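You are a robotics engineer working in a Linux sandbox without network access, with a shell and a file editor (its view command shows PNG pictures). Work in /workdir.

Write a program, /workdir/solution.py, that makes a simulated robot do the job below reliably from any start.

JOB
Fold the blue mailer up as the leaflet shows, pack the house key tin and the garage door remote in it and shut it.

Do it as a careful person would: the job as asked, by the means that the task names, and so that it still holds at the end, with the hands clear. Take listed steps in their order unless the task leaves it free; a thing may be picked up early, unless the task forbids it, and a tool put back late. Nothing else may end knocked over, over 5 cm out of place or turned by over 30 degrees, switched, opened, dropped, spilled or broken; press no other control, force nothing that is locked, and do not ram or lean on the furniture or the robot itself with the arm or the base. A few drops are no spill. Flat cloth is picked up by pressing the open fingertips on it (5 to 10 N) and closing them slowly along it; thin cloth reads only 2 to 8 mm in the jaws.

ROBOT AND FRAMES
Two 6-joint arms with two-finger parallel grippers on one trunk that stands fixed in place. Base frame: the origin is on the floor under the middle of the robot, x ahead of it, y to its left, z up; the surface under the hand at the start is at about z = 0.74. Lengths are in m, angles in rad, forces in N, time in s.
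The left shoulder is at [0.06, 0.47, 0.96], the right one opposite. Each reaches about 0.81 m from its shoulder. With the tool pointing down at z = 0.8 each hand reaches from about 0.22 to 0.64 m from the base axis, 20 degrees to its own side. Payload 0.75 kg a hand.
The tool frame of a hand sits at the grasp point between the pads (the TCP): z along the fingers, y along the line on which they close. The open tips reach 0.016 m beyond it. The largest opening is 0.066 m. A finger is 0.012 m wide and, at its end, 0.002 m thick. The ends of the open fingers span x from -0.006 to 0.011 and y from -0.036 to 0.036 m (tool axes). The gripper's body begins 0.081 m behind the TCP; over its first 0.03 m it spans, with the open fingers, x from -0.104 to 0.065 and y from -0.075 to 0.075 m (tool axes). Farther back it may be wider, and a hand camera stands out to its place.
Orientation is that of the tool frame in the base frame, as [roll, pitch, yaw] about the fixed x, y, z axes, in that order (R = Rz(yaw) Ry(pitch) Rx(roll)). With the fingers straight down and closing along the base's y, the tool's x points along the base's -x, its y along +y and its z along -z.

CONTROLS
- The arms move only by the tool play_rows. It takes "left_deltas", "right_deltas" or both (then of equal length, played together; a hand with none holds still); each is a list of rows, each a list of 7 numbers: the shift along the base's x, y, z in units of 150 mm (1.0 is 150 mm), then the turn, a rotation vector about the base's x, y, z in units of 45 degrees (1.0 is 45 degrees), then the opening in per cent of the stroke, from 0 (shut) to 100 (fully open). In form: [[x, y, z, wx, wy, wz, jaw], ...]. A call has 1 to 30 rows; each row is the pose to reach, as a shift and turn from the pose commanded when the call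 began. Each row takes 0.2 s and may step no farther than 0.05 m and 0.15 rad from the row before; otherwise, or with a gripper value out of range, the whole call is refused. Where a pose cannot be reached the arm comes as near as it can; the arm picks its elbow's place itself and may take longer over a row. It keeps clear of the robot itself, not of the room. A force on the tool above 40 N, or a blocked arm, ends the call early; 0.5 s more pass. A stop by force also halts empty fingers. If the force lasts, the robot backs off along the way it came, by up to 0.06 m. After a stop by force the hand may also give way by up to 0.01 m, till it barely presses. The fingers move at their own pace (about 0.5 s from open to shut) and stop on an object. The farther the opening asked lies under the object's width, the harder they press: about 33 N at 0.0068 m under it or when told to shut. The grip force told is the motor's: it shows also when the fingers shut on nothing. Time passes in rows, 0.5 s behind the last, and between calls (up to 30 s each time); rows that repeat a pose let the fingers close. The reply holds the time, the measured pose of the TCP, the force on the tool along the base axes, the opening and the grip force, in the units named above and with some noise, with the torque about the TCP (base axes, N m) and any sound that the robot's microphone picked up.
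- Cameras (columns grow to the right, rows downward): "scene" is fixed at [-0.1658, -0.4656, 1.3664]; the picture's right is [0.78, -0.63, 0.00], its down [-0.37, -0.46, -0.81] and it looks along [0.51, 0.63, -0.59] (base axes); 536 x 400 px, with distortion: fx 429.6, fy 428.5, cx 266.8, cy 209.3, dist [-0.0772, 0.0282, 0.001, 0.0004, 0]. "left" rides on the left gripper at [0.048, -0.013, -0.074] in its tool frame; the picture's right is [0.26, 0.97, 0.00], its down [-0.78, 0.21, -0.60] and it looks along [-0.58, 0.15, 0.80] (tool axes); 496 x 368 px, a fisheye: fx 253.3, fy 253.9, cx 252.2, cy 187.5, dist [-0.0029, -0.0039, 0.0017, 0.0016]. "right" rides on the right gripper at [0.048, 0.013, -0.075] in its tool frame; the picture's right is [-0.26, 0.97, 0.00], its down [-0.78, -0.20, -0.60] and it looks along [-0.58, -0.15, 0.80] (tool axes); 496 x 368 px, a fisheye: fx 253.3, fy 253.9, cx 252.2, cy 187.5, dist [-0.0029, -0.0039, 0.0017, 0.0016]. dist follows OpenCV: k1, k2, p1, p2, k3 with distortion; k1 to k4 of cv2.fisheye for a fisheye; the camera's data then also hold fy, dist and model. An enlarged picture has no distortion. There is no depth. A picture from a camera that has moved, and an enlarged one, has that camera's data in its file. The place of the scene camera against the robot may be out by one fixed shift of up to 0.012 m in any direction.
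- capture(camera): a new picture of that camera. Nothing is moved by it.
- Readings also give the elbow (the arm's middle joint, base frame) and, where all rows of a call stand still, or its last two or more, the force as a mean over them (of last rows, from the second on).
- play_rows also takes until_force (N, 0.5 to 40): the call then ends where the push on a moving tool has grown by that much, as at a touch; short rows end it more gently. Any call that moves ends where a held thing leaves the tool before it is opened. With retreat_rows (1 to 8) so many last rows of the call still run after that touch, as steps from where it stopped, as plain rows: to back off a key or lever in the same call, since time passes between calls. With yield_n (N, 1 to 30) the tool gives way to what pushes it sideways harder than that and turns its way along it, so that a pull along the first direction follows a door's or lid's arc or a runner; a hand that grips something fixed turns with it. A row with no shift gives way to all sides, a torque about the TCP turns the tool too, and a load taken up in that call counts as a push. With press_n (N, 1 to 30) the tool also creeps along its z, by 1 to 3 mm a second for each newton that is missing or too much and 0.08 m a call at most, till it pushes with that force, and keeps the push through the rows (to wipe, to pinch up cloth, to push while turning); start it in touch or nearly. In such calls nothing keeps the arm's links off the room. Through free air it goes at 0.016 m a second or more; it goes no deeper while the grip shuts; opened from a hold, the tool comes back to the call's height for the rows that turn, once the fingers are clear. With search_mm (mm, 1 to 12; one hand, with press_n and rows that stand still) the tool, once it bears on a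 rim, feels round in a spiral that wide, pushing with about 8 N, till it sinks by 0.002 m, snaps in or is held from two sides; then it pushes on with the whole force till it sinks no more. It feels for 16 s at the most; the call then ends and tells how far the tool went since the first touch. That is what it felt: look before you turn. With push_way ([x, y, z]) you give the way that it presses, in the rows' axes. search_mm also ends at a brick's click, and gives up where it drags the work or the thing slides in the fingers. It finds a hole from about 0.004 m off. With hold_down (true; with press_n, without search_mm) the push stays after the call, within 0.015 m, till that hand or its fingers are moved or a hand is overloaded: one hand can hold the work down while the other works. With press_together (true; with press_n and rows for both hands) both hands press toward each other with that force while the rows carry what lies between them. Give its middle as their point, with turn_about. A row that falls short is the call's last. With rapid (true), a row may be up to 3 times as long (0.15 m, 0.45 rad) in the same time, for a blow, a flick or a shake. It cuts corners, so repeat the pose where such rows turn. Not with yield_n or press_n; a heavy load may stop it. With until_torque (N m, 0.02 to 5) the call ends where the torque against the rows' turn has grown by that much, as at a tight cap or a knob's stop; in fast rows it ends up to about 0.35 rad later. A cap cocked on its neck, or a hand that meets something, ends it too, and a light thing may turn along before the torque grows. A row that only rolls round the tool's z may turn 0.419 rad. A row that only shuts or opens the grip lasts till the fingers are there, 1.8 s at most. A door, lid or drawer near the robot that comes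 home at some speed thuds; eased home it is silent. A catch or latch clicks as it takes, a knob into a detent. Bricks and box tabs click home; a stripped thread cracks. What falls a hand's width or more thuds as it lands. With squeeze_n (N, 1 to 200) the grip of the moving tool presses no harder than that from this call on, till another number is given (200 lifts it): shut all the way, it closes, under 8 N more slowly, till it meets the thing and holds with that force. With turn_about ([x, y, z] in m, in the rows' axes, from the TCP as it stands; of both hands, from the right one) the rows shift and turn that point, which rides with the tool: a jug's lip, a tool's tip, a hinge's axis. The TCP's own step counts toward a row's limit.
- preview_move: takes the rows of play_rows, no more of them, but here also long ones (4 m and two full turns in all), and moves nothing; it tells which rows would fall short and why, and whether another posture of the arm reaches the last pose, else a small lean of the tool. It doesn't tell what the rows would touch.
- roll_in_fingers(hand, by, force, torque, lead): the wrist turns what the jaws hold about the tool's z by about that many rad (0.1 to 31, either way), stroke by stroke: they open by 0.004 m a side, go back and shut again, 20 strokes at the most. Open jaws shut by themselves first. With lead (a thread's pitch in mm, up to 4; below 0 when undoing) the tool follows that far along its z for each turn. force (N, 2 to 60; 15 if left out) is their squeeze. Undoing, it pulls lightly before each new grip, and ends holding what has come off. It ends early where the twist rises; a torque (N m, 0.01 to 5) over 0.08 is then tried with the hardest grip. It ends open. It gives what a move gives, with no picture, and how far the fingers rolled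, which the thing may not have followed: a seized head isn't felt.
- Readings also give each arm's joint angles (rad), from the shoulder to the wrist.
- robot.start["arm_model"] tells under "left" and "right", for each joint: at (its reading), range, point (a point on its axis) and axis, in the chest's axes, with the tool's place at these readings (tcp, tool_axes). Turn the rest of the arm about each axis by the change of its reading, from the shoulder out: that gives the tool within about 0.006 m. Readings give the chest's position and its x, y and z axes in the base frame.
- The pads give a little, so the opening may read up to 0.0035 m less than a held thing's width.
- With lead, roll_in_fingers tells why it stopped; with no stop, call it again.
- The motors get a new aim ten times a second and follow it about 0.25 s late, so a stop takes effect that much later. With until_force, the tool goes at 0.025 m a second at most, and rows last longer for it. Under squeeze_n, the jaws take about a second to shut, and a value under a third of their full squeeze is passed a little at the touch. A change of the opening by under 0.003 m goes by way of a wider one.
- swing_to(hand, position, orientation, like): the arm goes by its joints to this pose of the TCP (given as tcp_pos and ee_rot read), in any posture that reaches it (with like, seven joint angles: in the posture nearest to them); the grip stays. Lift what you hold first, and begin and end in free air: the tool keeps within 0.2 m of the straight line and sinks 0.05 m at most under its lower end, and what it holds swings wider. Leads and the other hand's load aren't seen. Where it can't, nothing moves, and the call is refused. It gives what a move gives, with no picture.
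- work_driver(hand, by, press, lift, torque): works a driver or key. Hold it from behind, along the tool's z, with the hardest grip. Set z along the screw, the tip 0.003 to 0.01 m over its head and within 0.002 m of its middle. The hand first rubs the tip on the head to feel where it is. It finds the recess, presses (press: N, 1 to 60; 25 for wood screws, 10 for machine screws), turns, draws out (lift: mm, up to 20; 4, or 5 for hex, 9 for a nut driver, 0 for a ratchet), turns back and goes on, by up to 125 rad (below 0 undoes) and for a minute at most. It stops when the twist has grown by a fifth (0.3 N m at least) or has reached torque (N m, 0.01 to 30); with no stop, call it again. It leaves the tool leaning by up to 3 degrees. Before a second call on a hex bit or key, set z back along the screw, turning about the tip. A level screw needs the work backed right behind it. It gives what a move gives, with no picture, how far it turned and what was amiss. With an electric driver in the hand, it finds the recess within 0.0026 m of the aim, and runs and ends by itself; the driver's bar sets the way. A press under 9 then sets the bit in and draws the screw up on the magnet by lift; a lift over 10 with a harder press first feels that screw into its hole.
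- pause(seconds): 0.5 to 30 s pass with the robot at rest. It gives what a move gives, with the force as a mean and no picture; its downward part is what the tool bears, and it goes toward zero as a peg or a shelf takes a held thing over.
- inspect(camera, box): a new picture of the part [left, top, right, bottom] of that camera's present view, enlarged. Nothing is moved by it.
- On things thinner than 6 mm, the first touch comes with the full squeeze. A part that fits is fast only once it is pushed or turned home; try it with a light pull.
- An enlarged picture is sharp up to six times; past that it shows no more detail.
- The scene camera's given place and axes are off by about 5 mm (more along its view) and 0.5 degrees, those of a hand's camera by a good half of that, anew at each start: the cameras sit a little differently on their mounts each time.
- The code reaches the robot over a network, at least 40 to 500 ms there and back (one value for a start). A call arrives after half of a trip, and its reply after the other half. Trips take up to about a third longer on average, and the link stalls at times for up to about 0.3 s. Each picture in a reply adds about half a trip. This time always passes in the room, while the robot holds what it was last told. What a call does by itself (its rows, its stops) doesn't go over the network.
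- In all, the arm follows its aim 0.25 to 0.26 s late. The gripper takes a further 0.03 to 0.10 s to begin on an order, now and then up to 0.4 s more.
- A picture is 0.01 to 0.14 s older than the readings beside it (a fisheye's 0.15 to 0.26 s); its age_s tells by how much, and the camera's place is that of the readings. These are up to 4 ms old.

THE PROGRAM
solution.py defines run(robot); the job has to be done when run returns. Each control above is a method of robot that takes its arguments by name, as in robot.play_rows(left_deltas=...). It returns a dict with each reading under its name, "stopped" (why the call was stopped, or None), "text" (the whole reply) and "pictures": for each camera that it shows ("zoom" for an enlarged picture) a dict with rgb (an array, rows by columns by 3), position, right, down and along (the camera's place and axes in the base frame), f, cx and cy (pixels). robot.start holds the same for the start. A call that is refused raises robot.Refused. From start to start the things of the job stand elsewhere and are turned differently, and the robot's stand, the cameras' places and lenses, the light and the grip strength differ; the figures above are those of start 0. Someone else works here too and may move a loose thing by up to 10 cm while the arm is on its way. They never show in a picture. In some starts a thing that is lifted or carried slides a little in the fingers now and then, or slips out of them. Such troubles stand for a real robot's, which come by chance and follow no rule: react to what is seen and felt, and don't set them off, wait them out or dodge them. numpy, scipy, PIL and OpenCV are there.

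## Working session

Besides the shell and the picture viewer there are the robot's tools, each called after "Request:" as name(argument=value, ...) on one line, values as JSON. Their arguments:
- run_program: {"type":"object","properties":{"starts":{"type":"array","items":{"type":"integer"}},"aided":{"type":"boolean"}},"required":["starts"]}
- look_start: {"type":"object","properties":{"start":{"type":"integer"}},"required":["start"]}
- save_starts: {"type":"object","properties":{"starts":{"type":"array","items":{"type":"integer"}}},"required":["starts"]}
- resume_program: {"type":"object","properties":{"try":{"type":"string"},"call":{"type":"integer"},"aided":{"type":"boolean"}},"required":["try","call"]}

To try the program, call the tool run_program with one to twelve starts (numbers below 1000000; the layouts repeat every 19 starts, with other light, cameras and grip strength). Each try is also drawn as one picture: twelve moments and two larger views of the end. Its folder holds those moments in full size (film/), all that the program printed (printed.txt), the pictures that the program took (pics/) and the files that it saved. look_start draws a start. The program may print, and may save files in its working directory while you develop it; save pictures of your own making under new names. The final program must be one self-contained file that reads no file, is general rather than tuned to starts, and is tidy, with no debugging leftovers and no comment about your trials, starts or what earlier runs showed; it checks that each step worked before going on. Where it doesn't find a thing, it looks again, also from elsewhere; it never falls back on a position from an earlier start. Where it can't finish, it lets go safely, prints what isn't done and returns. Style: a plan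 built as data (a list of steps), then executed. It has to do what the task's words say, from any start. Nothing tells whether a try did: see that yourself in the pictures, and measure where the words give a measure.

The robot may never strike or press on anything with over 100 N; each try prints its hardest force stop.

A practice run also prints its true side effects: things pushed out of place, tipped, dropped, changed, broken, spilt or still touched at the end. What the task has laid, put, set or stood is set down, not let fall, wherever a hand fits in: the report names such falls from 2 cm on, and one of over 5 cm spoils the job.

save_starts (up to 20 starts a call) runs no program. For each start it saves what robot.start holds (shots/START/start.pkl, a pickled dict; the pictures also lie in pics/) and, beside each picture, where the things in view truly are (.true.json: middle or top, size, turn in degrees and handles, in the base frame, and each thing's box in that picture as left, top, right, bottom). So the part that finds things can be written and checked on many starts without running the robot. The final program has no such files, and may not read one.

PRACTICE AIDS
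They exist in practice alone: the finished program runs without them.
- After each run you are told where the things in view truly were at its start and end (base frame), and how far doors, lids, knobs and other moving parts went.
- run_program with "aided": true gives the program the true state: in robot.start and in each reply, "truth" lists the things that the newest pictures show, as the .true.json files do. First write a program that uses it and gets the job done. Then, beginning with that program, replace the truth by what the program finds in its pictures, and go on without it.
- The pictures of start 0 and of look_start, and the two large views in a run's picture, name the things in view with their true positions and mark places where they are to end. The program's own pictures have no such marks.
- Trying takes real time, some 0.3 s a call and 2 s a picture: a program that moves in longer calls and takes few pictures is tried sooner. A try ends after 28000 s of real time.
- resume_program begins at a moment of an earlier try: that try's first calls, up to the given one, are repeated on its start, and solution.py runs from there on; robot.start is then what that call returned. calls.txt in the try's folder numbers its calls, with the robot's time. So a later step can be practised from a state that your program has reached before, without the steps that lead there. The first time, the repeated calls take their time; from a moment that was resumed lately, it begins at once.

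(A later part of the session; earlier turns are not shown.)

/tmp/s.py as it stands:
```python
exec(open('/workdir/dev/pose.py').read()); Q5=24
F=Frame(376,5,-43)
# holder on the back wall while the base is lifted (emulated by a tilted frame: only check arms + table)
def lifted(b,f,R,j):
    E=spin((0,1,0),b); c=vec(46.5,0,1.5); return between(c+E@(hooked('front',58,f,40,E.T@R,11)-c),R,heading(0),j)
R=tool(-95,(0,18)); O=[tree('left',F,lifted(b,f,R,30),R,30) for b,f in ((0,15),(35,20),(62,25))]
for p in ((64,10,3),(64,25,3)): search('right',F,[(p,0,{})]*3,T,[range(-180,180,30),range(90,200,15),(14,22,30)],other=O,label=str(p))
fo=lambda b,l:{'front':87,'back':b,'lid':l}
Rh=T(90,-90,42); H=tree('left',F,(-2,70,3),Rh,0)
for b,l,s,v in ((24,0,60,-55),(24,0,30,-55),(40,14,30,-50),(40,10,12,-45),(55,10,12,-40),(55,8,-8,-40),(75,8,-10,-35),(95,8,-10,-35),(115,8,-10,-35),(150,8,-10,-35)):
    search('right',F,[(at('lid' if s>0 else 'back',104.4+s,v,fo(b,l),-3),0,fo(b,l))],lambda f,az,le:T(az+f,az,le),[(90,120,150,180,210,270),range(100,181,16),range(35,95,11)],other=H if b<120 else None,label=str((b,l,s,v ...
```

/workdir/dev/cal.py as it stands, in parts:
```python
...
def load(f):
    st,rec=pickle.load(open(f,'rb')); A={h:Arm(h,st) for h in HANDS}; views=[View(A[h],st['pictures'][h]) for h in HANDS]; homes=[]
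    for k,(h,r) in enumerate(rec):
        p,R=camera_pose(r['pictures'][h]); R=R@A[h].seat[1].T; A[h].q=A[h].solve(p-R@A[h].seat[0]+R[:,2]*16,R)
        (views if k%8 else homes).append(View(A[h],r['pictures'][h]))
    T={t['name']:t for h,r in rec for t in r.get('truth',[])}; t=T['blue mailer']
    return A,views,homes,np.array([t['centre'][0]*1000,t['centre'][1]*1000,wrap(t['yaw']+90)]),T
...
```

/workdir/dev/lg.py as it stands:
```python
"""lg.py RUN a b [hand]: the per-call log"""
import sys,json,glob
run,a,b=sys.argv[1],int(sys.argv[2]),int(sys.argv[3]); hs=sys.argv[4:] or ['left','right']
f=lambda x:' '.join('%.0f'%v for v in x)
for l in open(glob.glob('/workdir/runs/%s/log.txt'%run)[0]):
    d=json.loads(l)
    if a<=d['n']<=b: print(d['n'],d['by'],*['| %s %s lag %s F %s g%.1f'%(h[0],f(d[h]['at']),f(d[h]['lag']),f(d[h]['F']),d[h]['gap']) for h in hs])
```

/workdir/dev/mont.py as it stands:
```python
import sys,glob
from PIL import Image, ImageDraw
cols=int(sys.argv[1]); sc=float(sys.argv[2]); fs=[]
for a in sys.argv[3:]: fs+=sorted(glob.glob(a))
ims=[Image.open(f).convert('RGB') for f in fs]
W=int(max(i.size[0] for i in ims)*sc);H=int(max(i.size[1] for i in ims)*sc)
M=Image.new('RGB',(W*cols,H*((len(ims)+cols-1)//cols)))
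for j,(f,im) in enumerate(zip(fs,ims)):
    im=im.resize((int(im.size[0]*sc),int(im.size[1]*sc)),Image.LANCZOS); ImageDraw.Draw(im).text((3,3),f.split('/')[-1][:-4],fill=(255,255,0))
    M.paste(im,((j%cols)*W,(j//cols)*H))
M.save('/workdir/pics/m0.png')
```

```bash
cd /workdir; cat src/c_look.py
```

```text
# ---------------------------------------------------------------- pictures

class View:
    """A picture of a hand's camera with the joint readings at which it was taken."""

    def __init__(self, arm, picture):
        p, R = camera_pose(picture)
        R = R @ arm.seat[1].T
        self.arm, self.q, self.lens = arm, arm.inverse(p - R @ arm.seat[0], R, arm.q), picture
        self.rgb = cv2.GaussianBlur(picture["rgb"].astype("f4"), (0, 0), 0.7)
        red, blue = self.rgb[..., 0], self.rgb[..., 2]
        self.tint = blue - red - 0.1 * (blue + red)
        self.blue = self.tint > 6
        wood = (red - blue > 12 + 0.12 * (red + blue)) & (red > 0.38 * np.percentile(red, 95))
        self.clear = wood | (self.rgb.min(2) > 105) & (self.tint < 0)
        self.votes = cv2.resize(self.blue * np.float32(1) - self.clear, None, fx=0.5, fy=0.5,
                                interpolation=cv2.INTER_AREA)

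    def camera(self):
        arm = self.arm
        p, R = arm.forward(self.q + arm.bias)
        return p + R @ (arm.seat[0] + arm.mount[:3]), R @ rodrigues(arm.mount[3:]) @ arm.seat[1]

    def project(self, points):
        p, R = self.camera()
        d, lens = (points - p) @ R, self.lens
        r = np.maximum(np.hypot(d[..., 0], d[..., 1]), 1e-6)
        angle = np.minimum(np.arctan2(r, d[..., 2]), 1.7)
        scale = angle * np.polyval([*lens["dist"][::-1], 1], np.minimum(angle, 1.3) ** 2) / r
        return d[..., :2] * scale[..., None] * (lens["f"], lens["fy"]) + (lens["cx"], lens["cy"])

    def sample(self, image, pixels, outside=0):
        return map_coordinates(image.astype("f4"), [pixels[..., 1], pixels[..., 0]], order=1, cval=outside)

    def flatten(self, image, xs, ys, origin, axes=np.eye(3)):
        """The image as it lies on the xy plane of the given axes; rows go with x."""
        pixels = self.project(origin + xs[:, None, None] * axes[:, 0] + ys[:, None] * axes[:, 1]).astype("f4")
        return cv2.remap(image.astype("f4"), pixels[..., 0], pixels[..., 1], cv2.INTER_LINEAR)


def rim_samples(step=5.0):
    """Points round each panel on the flat blank: panel, place, outward direction, and whether it is mid-edge."""
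    rows = []
    for index, (_, _, _, outline) in enumerate(PANELS.values()):
        corners = np.array(outline, float)
        turn = np.sign(cv2.contourArea(corners.astype("f4"), True))
        for a, b in zip(corners, np.roll(corners, -1, 0)):
            length = np.linalg.norm(b - a)
            n, out = int(np.ceil(length / step)), turn * vec(b[1] - a[1], a[0] - b[0]) / length
            rows += [(index, *(a + (b - a) * k / n), 0, *out, 0, k > 0) for k in range(n)]
    rows = np.array(rows)
    return rows[:, 0].astype(int), rows[:, 1:4], rows[:, 4:7], rows[:, 7] > 0


RIM_PANEL, RIM, RIM_OUT, RIM_MID = rim_samples()
RIM_STARTS = np.flatnonzero(np.diff(RIM_PANEL)) + 1


def rim_points(state):
    """The rim points of both faces in the world, with outward directions. state: x, y, yaw, tilts and folds."""
    poses = panel_poses(state)
    base = rz(state["yaw"]) @ tilt_of(state)
    R = np.array([base @ poses[name][0] for name in PANELS])[RIM_PANEL]
    t = np.array([base @ poses[name][1] for name in PANELS])[RIM_PANEL] + (state["x"], state["y"], state.get("z", 0))
    under = np.einsum("nij,nj->ni", R, RIM) + t
    return np.array([under, under + R[:, :, 2] * CARD]), np.einsum("nij,nj->ni", R, RIM_OUT)


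def silhouette(view, pixels, scale):
    mask = np.zeros([int(n * scale) for n in view.blue.shape], "u1")
    for face in pixels:
        for outline in np.split(((face + 0.5) * scale * 16 - 8).round().astype("i4"), RIM_STARTS):
            cv2.fillPoly(mask, [outline], 1, shift=4)
    return mask


def find_edges(view, state, reach):
    """For rim points that should stand against the background: which, the edge found near them and its normal."""
    points, out = rim_points(state)
    pixels = view.project(points)
    along = view.project(points + np.cross(out, points[1] - points[0]) / CARD) - pixels
    normal = along[..., ::-1] * (1, -1) / np.maximum(np.linalg.norm(along, axis=-1, keepdims=True), 1e-6)
    mask = silhouette(view, pixels, 2)
    covered = lambda by: view.sample(mask, (pixels + normal * by) * 2 + 0.5, 1) > 0.3
    flip = covered(1.2) | covered(3)
    free = (~flip | ~(covered(-1.2) | covered(-3))) & RIM_MID
    normal[flip] *= -1
    apart = ((pixels - pixels[::-1]) * normal).sum(-1)
    which = np.nonzero(free & (apart >= 0))
    pixels, normal = pixels[which], normal[which]
    steps = np.arange(-reach - 3, reach + 3.1, 0.5)
    line = pixels[:, None] + steps[:, None] * normal[:, None]
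    tint = view.sample(view.tint, line)
    inside, outside = view.sample(view.blue, line)[:, :-12], view.sample(view.clear, line)[:, 12:]
    drop = tint[:, 4:-8] - tint[:, 8:-4]
    score = np.where((inside > 0.9) & (outside > 0.9), drop * np.exp(-(steps[6:-6] / reach) ** 2), 0)
    best = np.arange(len(score)), score.argmax(1)
    above_middle = (tint[:, 6:-6] - (tint[:, :-12] + tint[:, 12:]) / 2)[best]
    offset = steps[6:-6][best[1]] + np.clip(above_middle / np.maximum(drop[best] / 2, 1), -1, 1)
    found = score[best] > 0
    return tuple(w[found] for w in which), (pixels + offset[:, None] * normal)[found], normal[found]


def edge_errors(views, state, edges):
    points = rim_points(state)[0]
    return [((view.project(points[which]) - target) * normal).sum(1)
            for view, (which, target, normal) in zip(views, edges)]


def fit_edges(views, values, spread, apply, reaches):
    """Moves `values` (known to within `spread`) till the outline of apply(values) lies on the edges in the views."""
    x = np.zeros(len(values))
    for reach in reaches:
        edges = [find_edges(view, apply(values + x * spread), reach) for view in views]
        errors = lambda x: np.concatenate(edge_errors(views, apply(values + x * spread), edges))
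        r, noise = errors(x), max(0.7, reach / 5)
        J = np.array([errors(x + step) - r for step in np.eye(len(x)) * 0.01]).T * 100
        change = np.zeros(len(x))
        for _ in range(4):
            weight = 0.15 / (noise ** 2 + (r + J @ change) ** 2)
            firmness = J.T @ (J * weight[:, None]) + np.eye(len(x))
            change = -np.linalg.solve(firmness, J.T @ (weight * r) + x)
        x += change
    state = apply(values + x * spread)
    return state, edge_errors(views, state, edges)


def find_blank(views):
    """The rough place of the flat blank, by trying its shape at every turn on a plan view."""
    xs, ys, half = np.arange(0, 800, 5), np.arange(-450, 650, 5), 52
    votes = sum(view.flatten(view.blue * 1.0 - view.clear, xs, ys, UP * CARD) for view in views)
    best = (-np.inf,)
    for yaw in range(-180, 180, 4):
        shape = np.zeros((2 * half + 1, 2 * half + 1), "f4")
        for outline in np.split(rim_points(dict(x=0, y=0, yaw=yaw))[0][0], RIM_STARTS):
            cv2.fillPoly(shape, [(outline[:, 1::-1] / 5 + half).round().astype("i4")], 1)
        match = cv2.matchTemplate(cv2.copyMakeBorder(votes, *[half] * 4, cv2.BORDER_CONSTANT), shape, cv2.TM_CCORR)
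        i, j = np.unravel_index(match.argmax(), match.shape)
        best = max(best, (match[i, j] / shape.sum(), xs[i], ys[j], yaw))
    return dict(x=best[1], y=best[2], yaw=best[3])


def calibrate(arms, views):
    """Fits the encoders' errors, the cameras' seats and the place of the flat blank to the views."""
    def apply(values):
        for k, arm in enumerate(arms):
            arm.bias, arm.mount = values[3 + 12 * k:9 + 12 * k], values[9 + 12 * k:15 + 12 * k]
        return dict(zip(("x", "y", "yaw"), values))

    values = np.zeros(3 + 12 * len(arms))
    apply(values)
    values[:3] = list(find_blank(views).values())
    per_arm = np.r_[np.radians([1.5, 1.5, 1.5, 2.5, 2.5, 2.5]), [4] * 3, [0.006] * 3]
    spread = np.r_[25, 25, 8, np.tile(per_arm, len(arms))]
    return fit_edges(views, values, spread, apply, (45, 40, 30, 22, 15, 10, 6, 4, 3, 3))


def descend(cost, size, steps):
    """A pattern search from zero, one value at a time."""
    x = np.zeros(size)
    best = cost(x)
    for step in steps:
        for _ in range(8):
            before = best
            for move in np.r_[np.eye(size), -np.eye(size)] * step:
                if (tried := cost(x + move)) < best:
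                    x, best = x + move, tried
            if best == before:
                break
    return x, best


def joined(patches, region):
    """The patches that reach into the region."""
    labels = cv2.connectedComponents(patches.astype("u1"))[1]
    return np.isin(labels, np.unique(labels[patches & region]))


def misfit(views, state):
    """The share of the mailer's area in the views that the model gets wrong."""
    wrong = right = 0
    for view in views:
        mask = silhouette(view, view.project(rim_points(state)[0]), 1) > 0
        clear = cv2.morphologyEx(view.clear.astype("u1"), cv2.MORPH_OPEN, np.ones((5, 5), "u1")) > 0
        wrong += (mask & joined(clear, ~mask)).sum() + (~mask & joined(view.blue, mask)).sum()
        right += (mask & view.blue).sum()
    return (wrong + 1) / (wrong + right + 1)


def fit_mailer(views, expected, spreads):
    """The mailer's state in the views. spreads: how far each value may be off the expected one."""
    loose = [key for key in spreads if spreads[key] >= 5]
    moved = lambda x: {**expected, **{k: expected.get(k, 0) + spreads[k] * v for k, v in zip(loose, x)}}

    def cost(x):
        points = rim_points(moved(x))[0]
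        return 12 * np.log1p(x ** 2).sum() - sum(view.votes[silhouette(view, view.project(points), 0.5) > 0].sum()
                                                 for view in views)

    rough = moved(descend(cost, len(loose), (1.5, 0.7, 0.3, 0.12))[0])
    return fit_edges(views, vec(*[rough.get(key, 0) for key in spreads]), vec(*spreads.values()),
                     lambda values: {**expected, **dict(zip(spreads, values))}, (14, 9, 5, 3))[0]


def ear_angle(view, state, name):
    """The angle at which an upright ear stands out darkest against what lies round its free edges."""
    _, point, az, _ = PANELS[name]
    whole = RIM_PANEL == list(PANELS).index(name)
    free = whole & ((RIM - vec(*point, 0)) @ heading(az) > 10)
    shade = np.log(view.rgb.max(2) + 10)
    grown = lambda mask, by: (cv2.dilate if by > 0 else cv2.erode)(mask, np.ones((3, 3), "u1"), iterations=abs(by))

    def covered(points):
        hull = cv2.convexHull(view.project(points).reshape(-1, 2).astype("f4"))
        return cv2.fillPoly(np.zeros(shade.shape, "u1"), [(hull * 16).round().astype("i4")], 1, shift=4)

    def contrast(angle):
        points = rim_points({**state, name: angle})[0]
        ear, near = covered(points[:, whole]), grown(covered(points[:, free]), 3) > 0
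        outside, inside = (grown(ear, 3) > grown(ear, 1)) & near, (ear > grown(ear, -3)) & near
        return np.percentile(shade[outside], 35) - np.percentile(shade[inside], 65) if inside.any() else -1

    return max(range(-60, 130, 4), key=contrast)


def front_edge_shows(view, frame):
    """Whether the brown cut edge on top of the front wall is to be seen."""
    pixels = view.project(frame.world([[(u, v, 59.5) for v in range(-62, -12, 2)] for u in (-54, -50, -46.5)]))
    return (view.sample(cv2.erode(view.tint, np.ones((7, 7), "u1")), pixels, 1) < 0).any(0).mean() > 0.5


# ---------------------------------------------------------------- the things to pack

TIN, REMOTE = "house key tin", "garage door remote"
SIZES = {TIN: (82.0, 50.0), REMOTE: (72.0, 44.0)}
THICK = 16.0


def draw_top(name, pitch):
    """The shades of a thing's matt top at `pitch` mm a pixel, with the places of its rows (lengthwise) and columns."""
    length, width = SIZES[name]
    top = np.full((int(length * 4), int(width * 4)), 1 if name == TIN else 0.3, "f4")
    at = lambda along, across: (int((across + width / 2) * 4), int((along + length / 2) * 4))
    patch = lambda a, b, shade: cv2.rectangle(top, at(*a), at(*b), shade, -1)
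    if name == TIN:
        patch((-28.5, -13.5), (28.5, -7), 0.62)
        cv2.circle(top, at(-12.5, 7), 26, 0.25, 10)
        for a, b in (((-6, 5.2), (21, 8.8)), ((11, 0), (13.5, 6)), ((16, 1.5), (19, 6))):
            patch(a, b, 0.25)
    else:
        patch((-28.5, -15), (1.5, 15), 0.8)
        patch((6, -2), (29, 2), 0.6)
    rim = 15 if name == TIN else 6
    xs, ys = (np.arange(-(n := (size - rim) // (2 * pitch)), n + 1) * pitch for size in (length, width))
    top = cv2.GaussianBlur(top, (0, 0), 2 * pitch + 1)
    return map_coordinates(top, np.meshgrid((xs + length / 2) * 4, (ys + width / 2) * 4, indexing="ij")), xs, ys


def fit_thing(view, name, middle, axes, shifts, turns):
    """Moves a thing's top along and about its own axes, by about the given spreads, till it matches the picture."""
    top, xs, ys = draw_top(name, 1)
    grey, spreads = np.log(view.rgb[..., :2].mean(2) + 10), np.r_[shifts, np.radians(turns)]
    pose = lambda x: (middle + axes @ (x * spreads)[:3], axes @ rodrigues((x * spreads)[3:]))

    def pattern(image, blur):
        values = (cv2.GaussianBlur(image, (0, 0), blur) - cv2.GaussianBlur(image, (0, 0), 2.5 * blur)).ravel()
        return values / (np.linalg.norm(values) + 1e-6)

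    x = np.zeros(6)
    for blur in np.repeat((3, 2, 1.4), 5):
        errors = lambda x: pattern(view.flatten(grey, xs, ys, *pose(x)), blur) - pattern(np.log(top), blur)
        r = errors(x)
        J = np.array([errors(x + step) - r for step in np.eye(6) * 0.1]).T * 10
        x -= np.linalg.solve(J.T @ J + 0.005 * np.eye(6), J.T @ r + 0.005 * x)
    return 1 - (errors(x) ** 2).sum() / 2, *pose(x)


def find_thing(view, name, middle, reach):
    """The best match (score, middle, axes) for a thing's level top within `reach` of `middle`."""
    top, grid = draw_top(name, 2)[0], np.arange(-reach - 46, reach + 47, 2.0)
    flat = view.flatten(cv2.GaussianBlur(view.rgb[..., :2].mean(2), (0, 0), 0.7), grid, grid, middle)
    centre, matches = (len(grid) - 1) / 2, []
    for yaw in range(0, 360, 6):
        turned = cv2.warpAffine(flat, cv2.getRotationMatrix2D((centre, centre), -yaw, 1), flat.shape)
        match = cv2.matchTemplate(turned, top, cv2.TM_CCOEFF_NORMED)
        match[cv2.matchTemplate(turned, top, cv2.TM_CCOEFF) < 25 * top.var() * top.size] = 0
        place = np.unravel_index(match.argmax(), match.shape)
        offset = (place + (np.array(top.shape) - 1) / 2 - centre) * 2
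        matches.append((match[place], middle + rz(yaw) @ vec(*offset, 0), rz(yaw)))
    matches.sort(key=lambda match: -match[0])
    return max((fit_thing(view, name, p, R, (4, 4, 1), (0, 0, 5)) for _, p, R in matches[:4]), key=lambda m: m[0])
```

```bash
cd /workdir; R=runs/079_start74; python3 dev/mont.py 3 0.8 $R/z554* $R/z566* $R/z568* $R/z570* $R/z572* $R/z574*; python3 - <<'E'
import pickle,numpy as np
for f in ('v051_bring_lid_over','v052_tuck'):
    d=pickle.load(open('/workdir/runs/079_start74/%s.pkl'%f,'rb'))
    print({k:round(float(v),1) for k,v in d['truth'].items()})
E
```

```text
{'left wing': 158.9, 'left top': 90.8, 'lid': 38.6, 'left back ear': 89.3, 'left inner': 88.5, 'left outer': 89.4, 'flap': 86.3, 'left front ear': 89.3, 'back': 82.8, 'front': 85.2, 'right wing': 94.4, 'right top': 89.2, 'x': 360.2, 'y': 11.9, 'yaw': -4.1, 'tilt': 0.0}
{'left wing': 167.9, 'left top': 90.8, 'left inner': 88.5, 'left back ear': 89.5, 'left outer': 90.0, 'lid': 59.3, 'left front ear': 89.5, 'flap': 88.6, 'back': 86.2, 'front': 85.2, 'right wing': 94.3, 'right top': 89.2, 'x': 360.2, 'y': 10.9, 'yaw': -4.1, 'tilt': 0.0}
```

View /workdir/pics/m0.png

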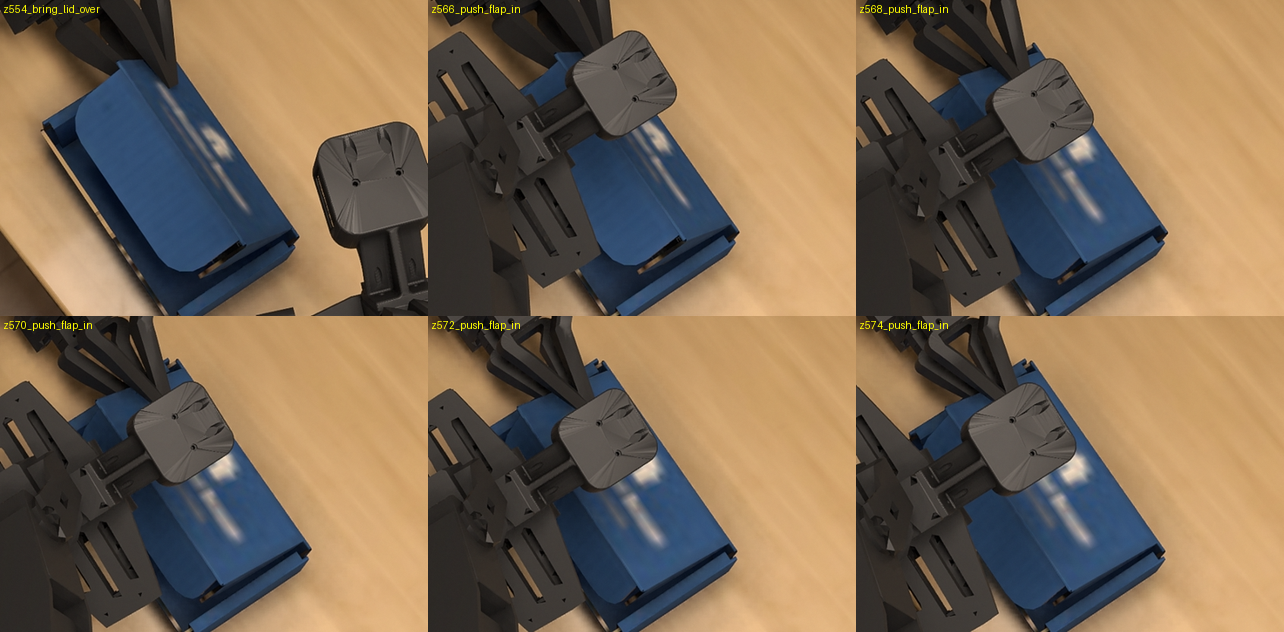

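```bash
cd /workdir; for s in 74 81 44; do echo "--- $s"; sed -n '/== 13/,$p' runs/077_start$s/dev.txt | cut -c1-150; done; grep -c click runs/077_start*/dev.txt; python3 dev/lg.py 077_start74 465 520
```

```text
--- 74
== 13 fold_wings #403 t622
#407 v45 settle m0.02 374 12 -9 lid=-61
#411 v46 raise_lid m0.01 372 12 -9 lid=-60
#420 v47 raise_lid m0.00 372 15 -10 lid=-2
#431 v48 fold_wings m0.00 374 11 -8 RW=55(62) lid=-1
#470 v49 fold_wings m0.00 378 10 -7 back=84 RW=96(104) lid=-2
#471 TRUE end13 back=84 front=84 LW=172 lid=-3 RW=104
== 14 tuck #472 t728
#475 v50 bring_lid_over m0.01 378 11 -6 lid=47
#489 v51 tuck m0.00 390 14 -4 lid=70
#489 v52 tuck m0.00 390 14 -4 lid=70 flap=92
   edge shows True
#490 TRUE end14 back=87 flap=96 lid=72
== 15 shut #491 t759
#502 v53 is_shut m0.01 387 13 -4 lid=88
#502 v54 is_shut m0.01 387 12 -4 lid=122 flap=50
#503 TRUE end15 LW=103
== 16 square_up #504 t790
#514 v55 is_shut m0.01 392 17 -5 lid=85
#514 v56 is_shut m0.01 392 17 -5 lid=102 flap=74
#515 TRUE end16 
--- 81
== 13 fold_wings #455 t830
#459 v56 settle m0.02 374 7 -9 lid=-56
#463 v57 raise_lid m0.04 374 6 -9 lid=-56
#472 v58 raise_lid m0.01 372 8 -9 lid=1
#483 v59 fold_wings m0.01 374 6 -8 RW=56 lid=0
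#522 v60 fold_wings m0.01 374 7 -7 back=82 RW=97(104) lid=-2
#523 TRUE end13 front=82 LW=172 lid=-4 RW=104
== 14 tuck #524 t953
#527 v61 bring_lid_over m0.01 378 8 -6 lid=47
#541 v62 tuck m0.02 391(387) 9 -4 lid=68 flap=103(95)
#541 v63 tuck m0.02 389 9 -4 lid=69 flap=93
   edge shows True
#542 TRUE end14 back=88 flap=95 lid=70
== 15 shut #543 t989
#554 v64 is_shut m0.01 387 11 -4 lid=89
#554 v65 is_shut m0.01 387 11 -4 lid=122 flap=46
#555 TRUE end15 LW=103
== 16 square_up #556 t1024
#566 v66 is_shut m0.02 395 14 -5 lid=85
#566 v67 is_shut m0.02 395 14 -5 lid=98 flap=78
#567 TRUE end16 
--- 44
== 13 fold_wings #432 t763
#436 v52 settle m0.02 367 10 -9 lid=-56
#440 v53 raise_lid m0.01 368 10 -9 lid=-57
#449 v54 raise_lid m0.01 371 12 -10 lid=2
#460 v55 fold_wings m0.01 374 7 -8 RW=55 lid=2
#499 v56 fold_wings m0.01 374 7 -7 back=81 RW=95(104) lid=2
#500 TRUE end13 front=82 LW=172 lid=-0 RW=104
== 14 tuck #501 t881
#504 v57 bring_lid_over m0.01 379 7 -7 lid=48
#518 v58 tuck m0.01 393(389) 9 -3 lid=69 flap=103(92)
#518 v59 tuck m0.01 393(389) 9 -3 lid=69 flap=91
   edge shows True
#519 TRUE end14 back=85 flap=92 lid=73
== 15 shut #520 t915
#531 v60 is_shut m0.01 390 10 -3 lid=90
#531 v61 is_shut m0.01 390 10 -3 lid=114 flap=51
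#532 TRUE end15 LW=103
== 16 square_up #533 t949
#543 v62 is_shut m0.02 398 13 -2 lid=86
#543 v63 is_shut m0.02 398 13 -2 lid=99 flap=78
#544 TRUE end16 
runs/077_start44/dev.txt:2
runs/077_start69/dev.txt:2
runs/077_start70/dev.txt:2
runs/077_start74/dev.txt:2
runs/077_start75/dev.txt:2
runs/077_start76/dev.txt:2
runs/077_start81/dev.txt:2
runs/077_start82/dev.txt:2
runs/077_start83/dev.txt:2
runs/077_start85/dev.txt:2
runs/077_start86/dev.txt:2
runs/077_start87/dev.txt:2
465 clamp_wing | l 56 46 117 lag -4 -1 -6 F -6 0 1 g5.2 | r 59 -47 116 lag -0 -0 -0 F 1 1 4 g6.5
466 clamp_wing | l 57 46 116 lag -2 -1 0 F -6 2 5 g5.2 | r 59 -47 116 lag 0 -0 -0 F 1 1 5 g6.5
467 fold_wings | l 59 47 117 lag 0 -0 0 F -2 0 3 g5.1 | r 52 -111 143 lag -0 -2 -1 F 4 4 -1 g45.8
468 fold_wings | l 60 47 117 lag 1 -0 0 F -2 0 2 g5.1 | r 14 -142 231 lag 3 3 1 F 0 -0 -3 g65.8
469 fold_wings | l 60 47 117 lag 1 -0 0 F -2 -1 3 g5.1 | r 15 -142 232 lag 0 -0 1 F -0 -0 -3 g65.8
472 f | l 58 46 117 lag 1 -0 0 F -3 -0 3 g5.1 | r 7 -141 233 lag 0 0 2 F 0 -0 -3 g65.8
473 bring_lid_over | l 10 46 100 lag -0 0 2 F 1 -1 2 g5.1 | r 7 -140 235 lag 0 1 4 F -0 1 -2 g65.8
474 bring_lid_over | l 10 47 100 lag -0 1 2 F 1 -1 5 g5.1 | r 7 -140 235 lag 0 1 4 F 0 0 -2 g65.8
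476 push_flap_in | l 9 45 100 lag -1 0 2 F 0 -1 4 g5.1 | r -23 29 193 lag -1 -3 -6 F -4 -9 -3 g0.0
477 push_flap_in | l 9 45 100 lag -1 0 2 F 1 -0 4 g5.1 | r -21 33 171 lag 1 1 2 F 1 1 2 g0.0
478 push_flap_in | l 8 45 99 lag -2 0 1 F -0 -0 2 g5.1 | r -36 31 151 lag 3 -1 -3 F 5 9 2 g0.0
479 push_flap_in | l 6 44 98 lag -4 -1 -0 F -3 0 1 g5.2 | r -44 30 145 lag 9 -3 1 F 7 8 2 g0.0
480 push_flap_in | l 5 44 97 lag -6 -0 -1 F -2 2 1 g5.7 | r -56 32 129 lag 8 -2 5 F 5 7 3 g0.0
481 push_flap_in | l 4 44 97 lag -6 -0 -2 F -2 1 3 g5.7 | r -58 33 110 lag 2 -0 5 F 2 1 5 g0.0
482 push_flap_in | l 5 44 97 lag -5 -0 -2 F -1 -0 2 g5.7 | r -52 33 98 lag -5 1 4 F -1 1 5 g0.0
483 push_flap_in | l 7 44 98 lag -3 -0 -0 F 3 -3 4 g5.3 | r -39 32 88 lag -8 2 1 F -3 2 3 g0.0
484 push_flap_in | l 10 46 98 lag -0 1 0 F 2 -1 3 g5.3 | r -26 32 88 lag -12 2 -1 F -7 -7 1 g0.0
485 push_flap_in | l 3 49 79 lag 7 5 5 F 2 1 7 g5.1 | r -32 31 67 lag -9 0 -2 F -2 -0 3 g0.0
486 push_flap_in | l 2 49 79 lag 6 5 5 F 4 2 9 g5.1 | r -62 21 137 lag -2 -1 -4 F 1 5 -1 g0.0
487 tuck | l 2 49 79 lag 6 5 5 F 5 2 8 g5.1 | r -54 -112 209 lag 1 3 9 F 2 4 -0 g65.8
488 tuck | l 2 49 79 lag 6 5 5 F 3 0 9 g5.1 | r -54 -113 210 lag -0 -0 1 F 2 5 0 g65.8
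491 f | l -7 46 79 lag 6 4 5 F 3 0 8 g5.1 | r -71 -114 210 lag -0 -1 1 F 1 3 -0 g65.8
492 shut | l -8 46 79 lag 6 4 4 F 4 -0 8 g5.1 | r -22 -11 125 lag -2 -3 -6 F -3 -7 -1 g0.0
493 shut | l -8 46 79 lag 6 4 4 F 3 -1 8 g5.1 | r -22 -7 102 lag -2 1 1 F 1 1 2 g0.0
494 shut | l -8 46 78 lag 6 4 4 F 3 1 8 g5.1 | r -21 -6 89 lag 1 1 -13 F 2 2 7 g0.0
495 shut | l -7 46 83 lag -0 0 2 F 2 -3 5 g14.7 | r -22 -5 89 lag -0 0 0 F 0 1 3 g0.0
496 shut | l 2 145 140 lag -1 0 0 F 3 0 -3 g16.1 | r -23 -5 84 lag -1 0 -4 F 0 1 5 g0.0
497 shut | l 2 145 141 lag -0 0 1 F 2 -1 -3 g16.1 | r -23 -4 56 lag -1 2 -33 F 0 2 8 g0.0
498 shut | l 2 145 142 lag -0 0 2 F 1 0 -3 g16.1 | r -23 -4 56 lag 0 0 0 F 1 2 10 g0.0
499 shut | l 2 145 142 lag -0 1 2 F 1 -0 -3 g16.1 | r -22 -6 115 lag 1 -2 -11 F 0 0 -3 g0.0
500 is_shut | l 2 146 143 lag -0 1 3 F 1 -1 -3 g16.1 | r -33 -125 111 lag 2 -0 11 F 3 3 -1 g65.9
501 is_shut | l 2 146 144 lag -0 1 4 F 1 -0 -1 g16.1 | r -33 -126 112 lag -0 -0 0 F 3 3 -2 g65.9
504 f | l 5 147 144 lag -0 1 4 F 1 -0 -1 g16.1 | r -30 -124 112 lag -0 -0 0 F 3 3 -2 g65.9
505 square_up | l 5 147 144 lag -0 1 4 F 1 -0 -2 g16.1 | r -39 -26 103 lag -2 -1 -6 F -3 -6 0 g65.9
506 square_up | l 5 147 144 lag -0 1 4 F 1 -1 -2 g16.1 | r -36 -24 88 lag 1 1 4 F 1 0 1 g65.9
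507 square_up | l 5 147 144 lag -0 1 4 F 0 0 -1 g16.1 | r -35 -28 51 lag 2 -3 -2 F 0 2 1 g65.9
508 square_up | l 5 147 144 lag -0 1 5 F 1 -1 -1 g16.1 | r -34 -27 46 lag 3 -2 -8 F -4 -2 9 g65.9
509 square_up | l 5 147 145 lag -0 1 5 F 0 -0 -2 g16.1 | r -26 -23 51 lag -4 2 -0 F -5 -5 6 g34.9
510 square_up | l 6 147 145 lag 0 1 5 F -0 0 -2 g16.1 | r -36 -24 96 lag -4 1 -12 F -0 -1 -3 g55.6
511 square_up | l 5 147 146 lag 0 1 6 F 0 0 -1 g16.1 | r -36 -22 101 lag 0 2 5 F 1 2 -2 g55.6
512 is_shut | l 5 147 147 lag 0 1 7 F 1 -1 -2 g16.1 | r -33 -124 110 lag 2 2 10 F 4 3 -1 g65.8
513 is_shut | l 5 147 147 lag 0 1 7 F -0 -0 -1 g16.1 | r -33 -124 110 lag -0 -0 -0 F 3 3 -1 g65.8
516 park | l 0 191 193 lag 2 -0 3 F 3 -0 -2 g16.1 | r -36 -129 110 lag 0 -1 0 F 2 3 -1 g65.8
517 park | l -0 192 193 lag -0 1 0 F 3 -1 -2 g16.1 | r -36 -177 160 lag -0 2 0 F 3 3 -2 g65.8
```

```bash
cd /workdir
ls runs | grep ^075; diff src_075/d_job.py src_074/d_job.py | sed -n 1,140p | cut -c1-170
```

```text
075_start44
075_start63
075_start68
075_start69
075_start70
075_start74
075_start75
075_start76
075_start81
075_start82
075_start83
075_start84
18,19d17
< EASE = (30, 116), (20, -14)
< PREBEND, UPRIGHT, INWARD, WING_GAP = 108, 84, 6, 15.5
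400c398
<         for rocked_before in range(3):
---
>         for _ in range(3):
403c401
<             if self.clicked and rocked_before:
---
>             if self.clicked:
530c528
<                      **{side + "_wing": (min(self.state[side + " wing"], 100), 20) for side in HANDS})
---
>                      **{side + "_wing": (min(self.state[side + " wing"], 103), 12) for side in HANDS})
546,549c544,545
<         ease = lambda angle: np.interp(angle, EASE[0], EASE[1])   # keeps the wrist within its range
<         self.move("left", *[wing(back, angle, ease(angle)) for angle in (*np.linspace(slope, PREBEND, 8)[1:], UPRIGHT)],
<                   step=8, turn=4)
<         self.see_lid(UPRIGHT, 8, (46, -30, 90), left_wing=(ease(UPRIGHT), 4))
---
>         self.move("left", *[wing(back, angle, 20) for angle in np.linspace(slope, 82, 6)[1:]], step=8, turn=4)
>         self.see_lid(82, 8, (46, -30, 90), left_wing=(20, 4))
574,575c570,571
<     def clamp_wing(self, hand, gap):
<         """Clamps the wing over the lid, from where it will spring back to about square. This holds the lid."""
---
>     def clamp_wing(self, hand):
>         """Clamps the wing flat on the lid, from where it will spring back to about square. This holds the lid."""
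577,578c573,574
<         way = [self.wing_sweep(hand, angle) for angle in np.linspace(self.state[name] - 15, 132, 7)]
<         p, R, wide = way[0]
---
>         way = [self.wing_sweep(hand, angle) for angle in np.linspace(self.state[name] - 15, 132, 8)]
>         p, R, gap = way[0]
581,582c577,578
<             self.swing({hand: [(vec(0, 200, 190), R, wide)]})
<         self.swing({hand: [(p + vec(0, 30 * s, 0) - R[:, 2] * 30, R, wide)]})
---
>             self.swing({hand: [(vec(0, 200, 190), R, gap)]})
>         self.swing({hand: [(p + vec(0, 30 * s, 0) - R[:, 2] * 30, R, gap)]})
584,591c580,584
<         self.steer(hand, OTHER[hand], way, step=6)
<         grip = lambda u: on_panel("lid", u, 47 * s, self.state, max(CARD, gap / 2))
<         if gap and hand == "left":   # tilted, so that the gripper will stay clear of the table
<             R = folded("lid", (p, spin((1, 0, 0), -6) @ WING_AXES[hand]), self.state)[1]
<         self.move(hand, (grip(168), R, gap), step=4, wait=3)
<         require(self.arms[hand].gap > 2 and abs(self.at(hand) - grip(168))[1] < 7, "the %s is not clamped" % name)
<         self.state[name] = 156 if gap else 172
<         self.move(hand, (grip(162),), step=4)
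---
>         self.move(hand, *way, step=6)
>         self.move(hand, (on_panel("lid", 168, 47 * s, self.state, CARD), R, 0), step=4, wait=3)
>         self.state[name] = 172
>         require(3.5 < self.arms[hand].gap < 9, "the %s is not clamped on the lid" % name)
>         self.move(hand, (on_panel("lid", 162, 47 * s, self.state, CARD),), step=4)
600c593
<         self.clamp_wing("left", 0)
---
>         self.clamp_wing("left")
611c604
<         if self.state["right wing"] < 50:
---
>         if self.state["right wing"] < 40:
613,616c606
<             self.see_lid(self.slope(), 5, (46, -30, 90), right_wing=(55, 15))
<             require(self.state["right wing"] > 45, "the right wing has not turned")
<         self.state["right wing"] = 60
<         self.clamp_wing("right", WING_GAP)
---
>         self.clamp_wing("right")
620c610
<             self.state["left wing"] = 5
---
>             self.state["left wing"] = 10
622c612
<             self.clamp_wing("left", WING_GAP)
---
>             self.clamp_wing("left")
625c615
<         self.see_lid(self.slope(), 5, (46, -30, 90), back=(self.state["back"], 5), right_wing=(95, 15))
---
>         self.see_lid(self.slope(), 5, (46, -30, 90), back=(self.state["back"], 5), right_wing=(101, 15))
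628c618
<     def lid_way(self, inward=0):
---
>     def lid_way(self):
631c621
<         return lambda slope, down=0: folded("lid", (p + vec(-inward, 0, down), spin((1, 0, 0), -down) @ R),
---
>         return lambda slope, down=0: folded("lid", (p + UP * down, spin((1, 0, 0), -down) @ R),
643,644c633,634
<         holding = self.lid_way(INWARD * (self.arms["left"].jaw > 0))
<         self.move("left", *[holding(slope, -lift) for slope in np.linspace(self.slope(), 134, 6)], step=8, turn=4)
---
>         holding = self.lid_way()
>         self.move("left", *[holding(slope, -lift) for slope in np.linspace(self.slope(), 134, 6)[1:]], step=8, turn=4)
653c643
<             p = on_panel("flap", 194.4 + radius, 36, {"back": back, "lid": slope - back, "flap": flap}, -off - 7)
---
>             p = on_panel("flap", 194.4 + radius, 32, {"back": back, "lid": slope - back, "flap": flap}, -off - 7)
677d666
<             self.jaws("left", 0)
690,693c679
<         if self.lid_held and self.arms["left"].jaw:
<             self.move("right", (on_lid(0),), step=4, wait=1)
<         else:
<             self.press(["right"], 4, rows=10, hold_down=True)
---
>         self.press(["right"], 4, rows=10, hold_down=True)
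697c683
<             self.move("left", (p + up * 3, R, max(16, self.arms["left"].jaw + 4)), wait=2)
---
>             self.move("left", (p + up * 3, R, 16), wait=2)
699c685
<             self.state["left wing"] = 98
---
>             self.state["left wing"] = 103
```

```bash
cd /workdir; for r in runs/075_*; do echo "--- $r"; sed -n '/== 14/,/== 15/p' $r/dev.txt | cut -c1-110 | sed 's/TRUE push_flap_in//; s/TRUE bring_lid_over/B/' | head -16 | tr '\n' ';'; echo; done
```

```text
--- runs/075_start44
== 14 tuck #562 t1019;#564 B lid=44;#566 v65 bring_lid_over m0.01 372(368) 19 -13 lid=39(44) LT=90(80) LI=90(99) RT=90(79);#574  flap=3 LW=151 lid=50;#576  lid=55;#578  LW=155 lid=63;#580  lid=66;#582  LW=164 lid=71;#584  back=83;#586  back=90 LW=172 lid=75;#588  LW=151 lid=67;#591 v66 tuck m0.12 335(368) 19(8) -1(-30) lid=22(67) flap=103(1) LT=90(81) RT=90(79);#591 v67 tuck m0.01 367 9 -30 lid=66 flap=5 LT=90(81) RT=90(79);#594 B LW=172 lid=58;#596 v68 bring_lid_over m0.01 367 9 -30 lid=57 flap=4 LT=90(81) LW=156(172) RT=90(79);#600  lid=55;
--- runs/075_start63
== 14 tuck #455 t997;#457 B LW=147 lid=51;#459 v56 bring_lid_over m0.00 369 11 -16 lid=47 LW=156(147);#465  flap=3;#467  LW=149 lid=56;#469  LW=152 lid=63;#471  LW=156 lid=67;#473  LW=164 lid=73;#475  flap=6 LW=171;#479  back=90 flap=24;#481  flap=10 LW=147 lid=65;#484 v57 tuck m0.18 356(380) 5 -4(-24) lid=46(65) flap=103(10) LW=156(147);#484 v58 tuck m0.00 379 4 -24 lid=63 flap=13 LW=156(147);#487 B LW=172 lid=55;#489 v59 bring_lid_over m0.00 376 6 -23 lid=54 flap=7 LW=156(172);#491  lid=52;
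--- runs/075_start68
== 14 tuck #508 t1062;#510 B LW=157 lid=43;#512 v66 bring_lid_over m0.01 366(363) 21 -15 lid=40;#520  flap=4 LW=150 lid=49;#522  lid=58;#524  LW=153 lid=61;#526  LW=159 lid=66;#528  LW=165 lid=70;#532  back=91 LW=172 lid=75;#534  LW=147 lid=67;#537 v67 tuck m0.11 334(363) 22(10) -2(-33) lid=22(67) flap=103(1) LW=156(147);#537 v68 tuck m0.00 365 10 -33 lid=66 flap=3 LW=156(147);#540 B LW=172 lid=55;#542 v69 bring_lid_over m0.00 363 12 -33 lid=54 LW=156(172) flap=-1;#550  flap=17;#552  flap=42;
--- runs/075_start69
== 14 tuck #442 t747;#444 B lid=38;#446 v50 bring_lid_over m0.01 365 15 -11 lid=36;#448  LW=157;#454  flap=3 LW=146 lid=46;#456  lid=52;#458  lid=59;#460  LW=141 lid=63;#462  LW=113 lid=68;#464  back=85 LW=96;#466  back=91 lid=84;#468  lid=74;#471 v51 tuck m0.26 335(366) -6(-12) -3(-29) lid=54(74) flap=103(1) LW=156(94);#471 v52 tuck m0.01 365 -12 -30 lid=73 flap=5 LW=156(94);#474 B lid=38;#476 v53 bring_lid_over m0.01 364 -12 -30 lid=39 flap=-3 LW=156(94);
--- runs/075_start70
== 14 tuck #513 t930;#515 B back=82 lid=50;#517 v61 bring_lid_over m0.01 362(358) 20 -15 lid=46 LT=90(79) LI=90(100) RT=90(79);#525  flap=6 LW=147 lid=57;#527  LW=131 lid=67;#529  LW=122 lid=70;#531  LW=89 lid=76;#533  lid=80;#537  flap=1 lid=38;#542 v62 tuck m0.12 388 -29 -42 lid=88(38) flap=103(1) LT=90(79) LI=90(100) LW=156(89);#542 v63 tuck m0.01 388 -28 -42 lid=38 flap=-5(1) LT=90(79) LI=90(100) LW=156(89);#547 v64 bring_lid_over m0.02 390(386) -30 -42 lid=35 flap=-6(1) LT=90(79) LI=90(100) LW=156(89);#553  lid=45;#557  lid=63;#559  lid=68;#561  lid=71;
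--- runs/075_start74
== 14 tuck #500 t791;#502 B lid=42;#504 v54 bring_lid_over m0.03 366 14 -12 lid=44;#510  flap=3 lid=47;#512  LW=151 lid=53;#514  LW=155 lid=60;#516  LW=158 lid=64;#518  LW=166 lid=70;#520  flap=7;#522  LW=170;#524  back=91;#526  flap=2 LW=141 lid=60;#529 v55 tuck m0.18 347(371) 6(1) -0(-21) lid=43(61) flap=103(2) LW=156(141);#529 v56 tuck m0.02 370 3 -21 lid=59 flap=14(2) LW=156(141);#532 B LW=172 lid=57;#534 v57 bring_lid_over m0.00 371 5 -21 lid=56 flap=2 LW=156(172);
--- runs/075_start75
== 14 tuck #517 t913;#519 B back=86 lid=41;#521 v58 bring_lid_over m0.01 362 17 -12 lid=40;#529  flap=3 LW=145 lid=47;#531  LW=148 lid=53;#533  lid=60;#535  LW=156 lid=63;#537  LW=162 lid=66;#539  LW=167;#541  back=91 lid=74;#543  LW=162;#546 v59 tuck m0.31 351(396) 6(-11) 10(-26) lid=68(74) flap=103(2);#546 v60 tuck m0.18 388(396) 2(-11) -26 lid=74 flap=19(2);#548 v61 tuck m0.34 383(396) 3(-11) -15(-26) lid=64(74) flap=103(2);#548 v62 tuck m0.17 388(396) 0(-11) -26 lid=87(74) flap=-2;#550 v63 tuck m0.31 352(396) 5(-11) 9(-26) lid=66(74) flap=103(1);
--- runs/075_start76
== 14 tuck #472 t782;#475 v56 bring_lid_over m0.02 374 14 -9 lid=46 RW=90(103);#489 v57 tuck m0.01 386(382) 15 -7 lid=69 RW=90(103);#489 v58 tuck m0.03 389(382) 15 -7 lid=41(72) flap=36(96) RW=90(103);   edge shows True;#490 TRUE end14 back=87 flap=96 lid=72;== 15 shut #491 t814;
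--- runs/075_start81
== 14 tuck #470 t909;#472 B lid=40;#474 v55 bring_lid_over m0.01 366 20 -13 lid=39;#482  flap=5 LW=151 lid=49;#484  lid=57;#486  LW=146 lid=64;#488  LW=124 lid=71;#490  LW=94 lid=75;#494  back=86 lid=89;#499 v56 tuck m0.20 379(401) -15(-20) -13(-37) lid=72(89) flap=103(3) LW=156(94);#499 v57 tuck m0.01 402 -19 -37 lid=85 flap=12(3) LW=156(94);#502 B back=89 flap=-8 lid=46;#504 v58 bring_lid_over m0.01 401 -19 -39 lid=46 flap=-14(-8) LW=156(94);#510  lid=50;#512  flap=-14 lid=58;#514  flap=-18 lid=63;
--- runs/075_start82
== 14 tuck #549 t909;#551 B lid=42;#553 v65 bring_lid_over m0.01 368 18 -15 lid=39;#559  LW=156;#561  flap=3 LW=146 lid=48;#563  lid=55;#565  lid=60;#567  LW=151 lid=65;#569  LW=156 lid=68;#571  LW=162 lid=71;#573  back=90 LW=171 lid=77;#575  LW=136 lid=66;#578 v66 tuck m0.14 348(383) 12(-4) 2(-29) lid=30(66) flap=103(1) LW=156(135);#578 v67 tuck m0.11 381 1(-4) -29 lid=62 flap=18(1) LW=156(135);#581 B LW=172 lid=78;#583 v68 bring_lid_over m0.08 380 3(-2) -24 lid=74 flap=23(1) LW=156(172);
--- runs/075_start83
== 14 tuck #485 t831;#487 B LW=157 lid=40;#489 v59 bring_lid_over m0.01 369 17 -12 lid=39;#497  flap=3 LW=148 lid=48;#499  lid=54;#501  LW=156 lid=60;#503  lid=64;#505  LW=160 lid=67;#509  back=90 LW=172 lid=75;#511  LW=146 lid=65;#514 v60 tuck m0.10 339(367) 24(5) 2(-29) lid=23(64) flap=103(1) LW=156(145);#514 v61 tuck m0.00 366 7 -29 lid=62 flap=8(1) LW=156(145);#517 B LW=172 lid=60;#519 v62 bring_lid_over m0.01 367 8 -28 lid=57 flap=9(1) LW=156(172);#525  flap=6;#529  flap=35;
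--- runs/075_start84
== 14 tuck #485 t866;#487 B lid=42;#489 v59 bring_lid_over m0.01 364 12 -9 lid=39;#495  flap=3;#497  LW=160 lid=50;#499  LW=154 lid=55;#501  LW=159 lid=61;#503  LW=165 lid=65;#505  flap=7 LW=168;   stop #506 stopped in row 3 (left hand): the held thing left the tool; the commanded pose is now the measure;#507  back=91 flap=5;#511  LI=88 LT=91 LW=161 lid=75;#513  flap=2;#516 v60 tuck m0.31 361(403) -6(-16) 10(-30) lid=71 flap=103(2);#516 v61 tuck m0.19 398(403) -5(-16) -30 lid=75 flap=5;#518 v62 tuck m0.36 397(403) -7(-17) -30 lid=71 flap=103(2);
```

```bash
cd /workdir; cp src_078/* src/
for r in runs/077_* runs/073_*; do sed -n '/== 14/,/== 15/p' $r/dev.txt | grep " tuck m" | head -1 | cut -c1-90 | sed "s|^|${r##*/} |"; done; cat dev/ed.py; ./mk 'ENDS=(10,14,16)'; python3 dev/dry.py 255 2>&1 | tail -25; rm -f dev.txt
```

```text
077_start44 #518 v58 tuck m0.01 393(389) 9 -3 lid=69 flap=103(92)
077_start69 #490 v51 tuck m0.01 389(385) 16 -6 lid=70 flap=103(91) RW=95(103)
077_start70 #522 v57 tuck m0.01 391 13 -0 lid=68
077_start74 #489 v51 tuck m0.00 390 14 -4 lid=70
077_start75 #507 v55 tuck m0.01 385 14 -9 lid=69 flap=103(94)
077_start76 #522 v59 tuck m0.01 391 8 -5 lid=68
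077_start81 #541 v62 tuck m0.02 391(387) 9 -4 lid=68 flap=103(95)
077_start82 #512 v58 tuck m0.02 389 19 -5 lid=67 flap=103(93)
077_start83 #531 v60 tuck m0.00 386 13 -3 lid=69 flap=103(95)
077_start85 #505 v55 tuck m0.01 391 8 -3 lid=66 flap=103(94)
077_start86 #521 v59 tuck m0.02 385 14 -5 lid=67
077_start87 #507 v55 tuck m0.02 393(385) 9 -7 lid=64 flap=103(94)
073_start57 #461 v58 tuck m0.01 386 14 -9 lid=67 flap=103(95)
073_start58 #461 v53 tuck m0.01 432 32 7 lid=65
073_start59 #425 v51 tuck m0.01 391 15 -4 lid=70 flap=103(92)
073_start60 #487 v59 tuck m0.01 373 12 -14 lid=67 flap=103(92)
073_start61 #474 v60 tuck m0.01 434 44 12 lid=68
073_start62 #441 v55 tuck m0.02 384 13 -7 lid=70
073_start63 #482 v64 tuck m0.01 397 11 -5 lid=64
073_start64 #453 v61 tuck m0.01 389(386) 18 -6 lid=69 RW=95(103)
073_start65 #456 v59 tuck m0.02 383 11 -6 lid=68
073_start66 #504 v62 tuck m0.01 385 11 -8 lid=69 flap=103(93) RW=94(103)
073_start67 #464 v62 tuck m0.01 398 9 -8 lid=70 flap=103(94) RW=95(103)
073_start68 #519 v66 tuck m0.01 391 9 -4 lid=70
A,B,C,D=['/workdir/src/%s.py'%n for n in ('a_geom','b_arm','c_look','d_job')]; O='/workdir/dev/over.py'
def sub(f,a,b,n=1):
    s=open(f).read(); assert s.count(a)>=1,(f,a[:60]); assert n==0 or s.count(a)==n,(a[:60],s.count(a)); open(f,'w').write(s.replace(a,b))
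def between(f,a,b,new):
    s=open(f).read(); i=s.index(a); j=s.index(b,i); open(f,'w').write(s[:i]+new+s[j:])
== 0 survey
== 1 clear_away
== 2 clear_away
== 3 fold_front
== 4 fold_back
== 5 fold_ear
== 6 fold_ear
== 7 fold_ear
== 8 fold_ear
== 9 fold_side
== 10 fold_side
== 11 pack
== 12 pack
== 13 fold_wings
flip [ 15.  -5.   0. 122. -90. -22.  48.]
== 14 tuck
#328 steer:384 (2 rows)  r.bar/flap=-1@2
#329 push_flap_in:1405 (14 rows)  r.bar/flap=-1@13
#330 push_flap_in:1409 (9 rows)  r.bar/flap=2@1
== 15 shut
== 16 square_up
time 777 s, 355 calls
```

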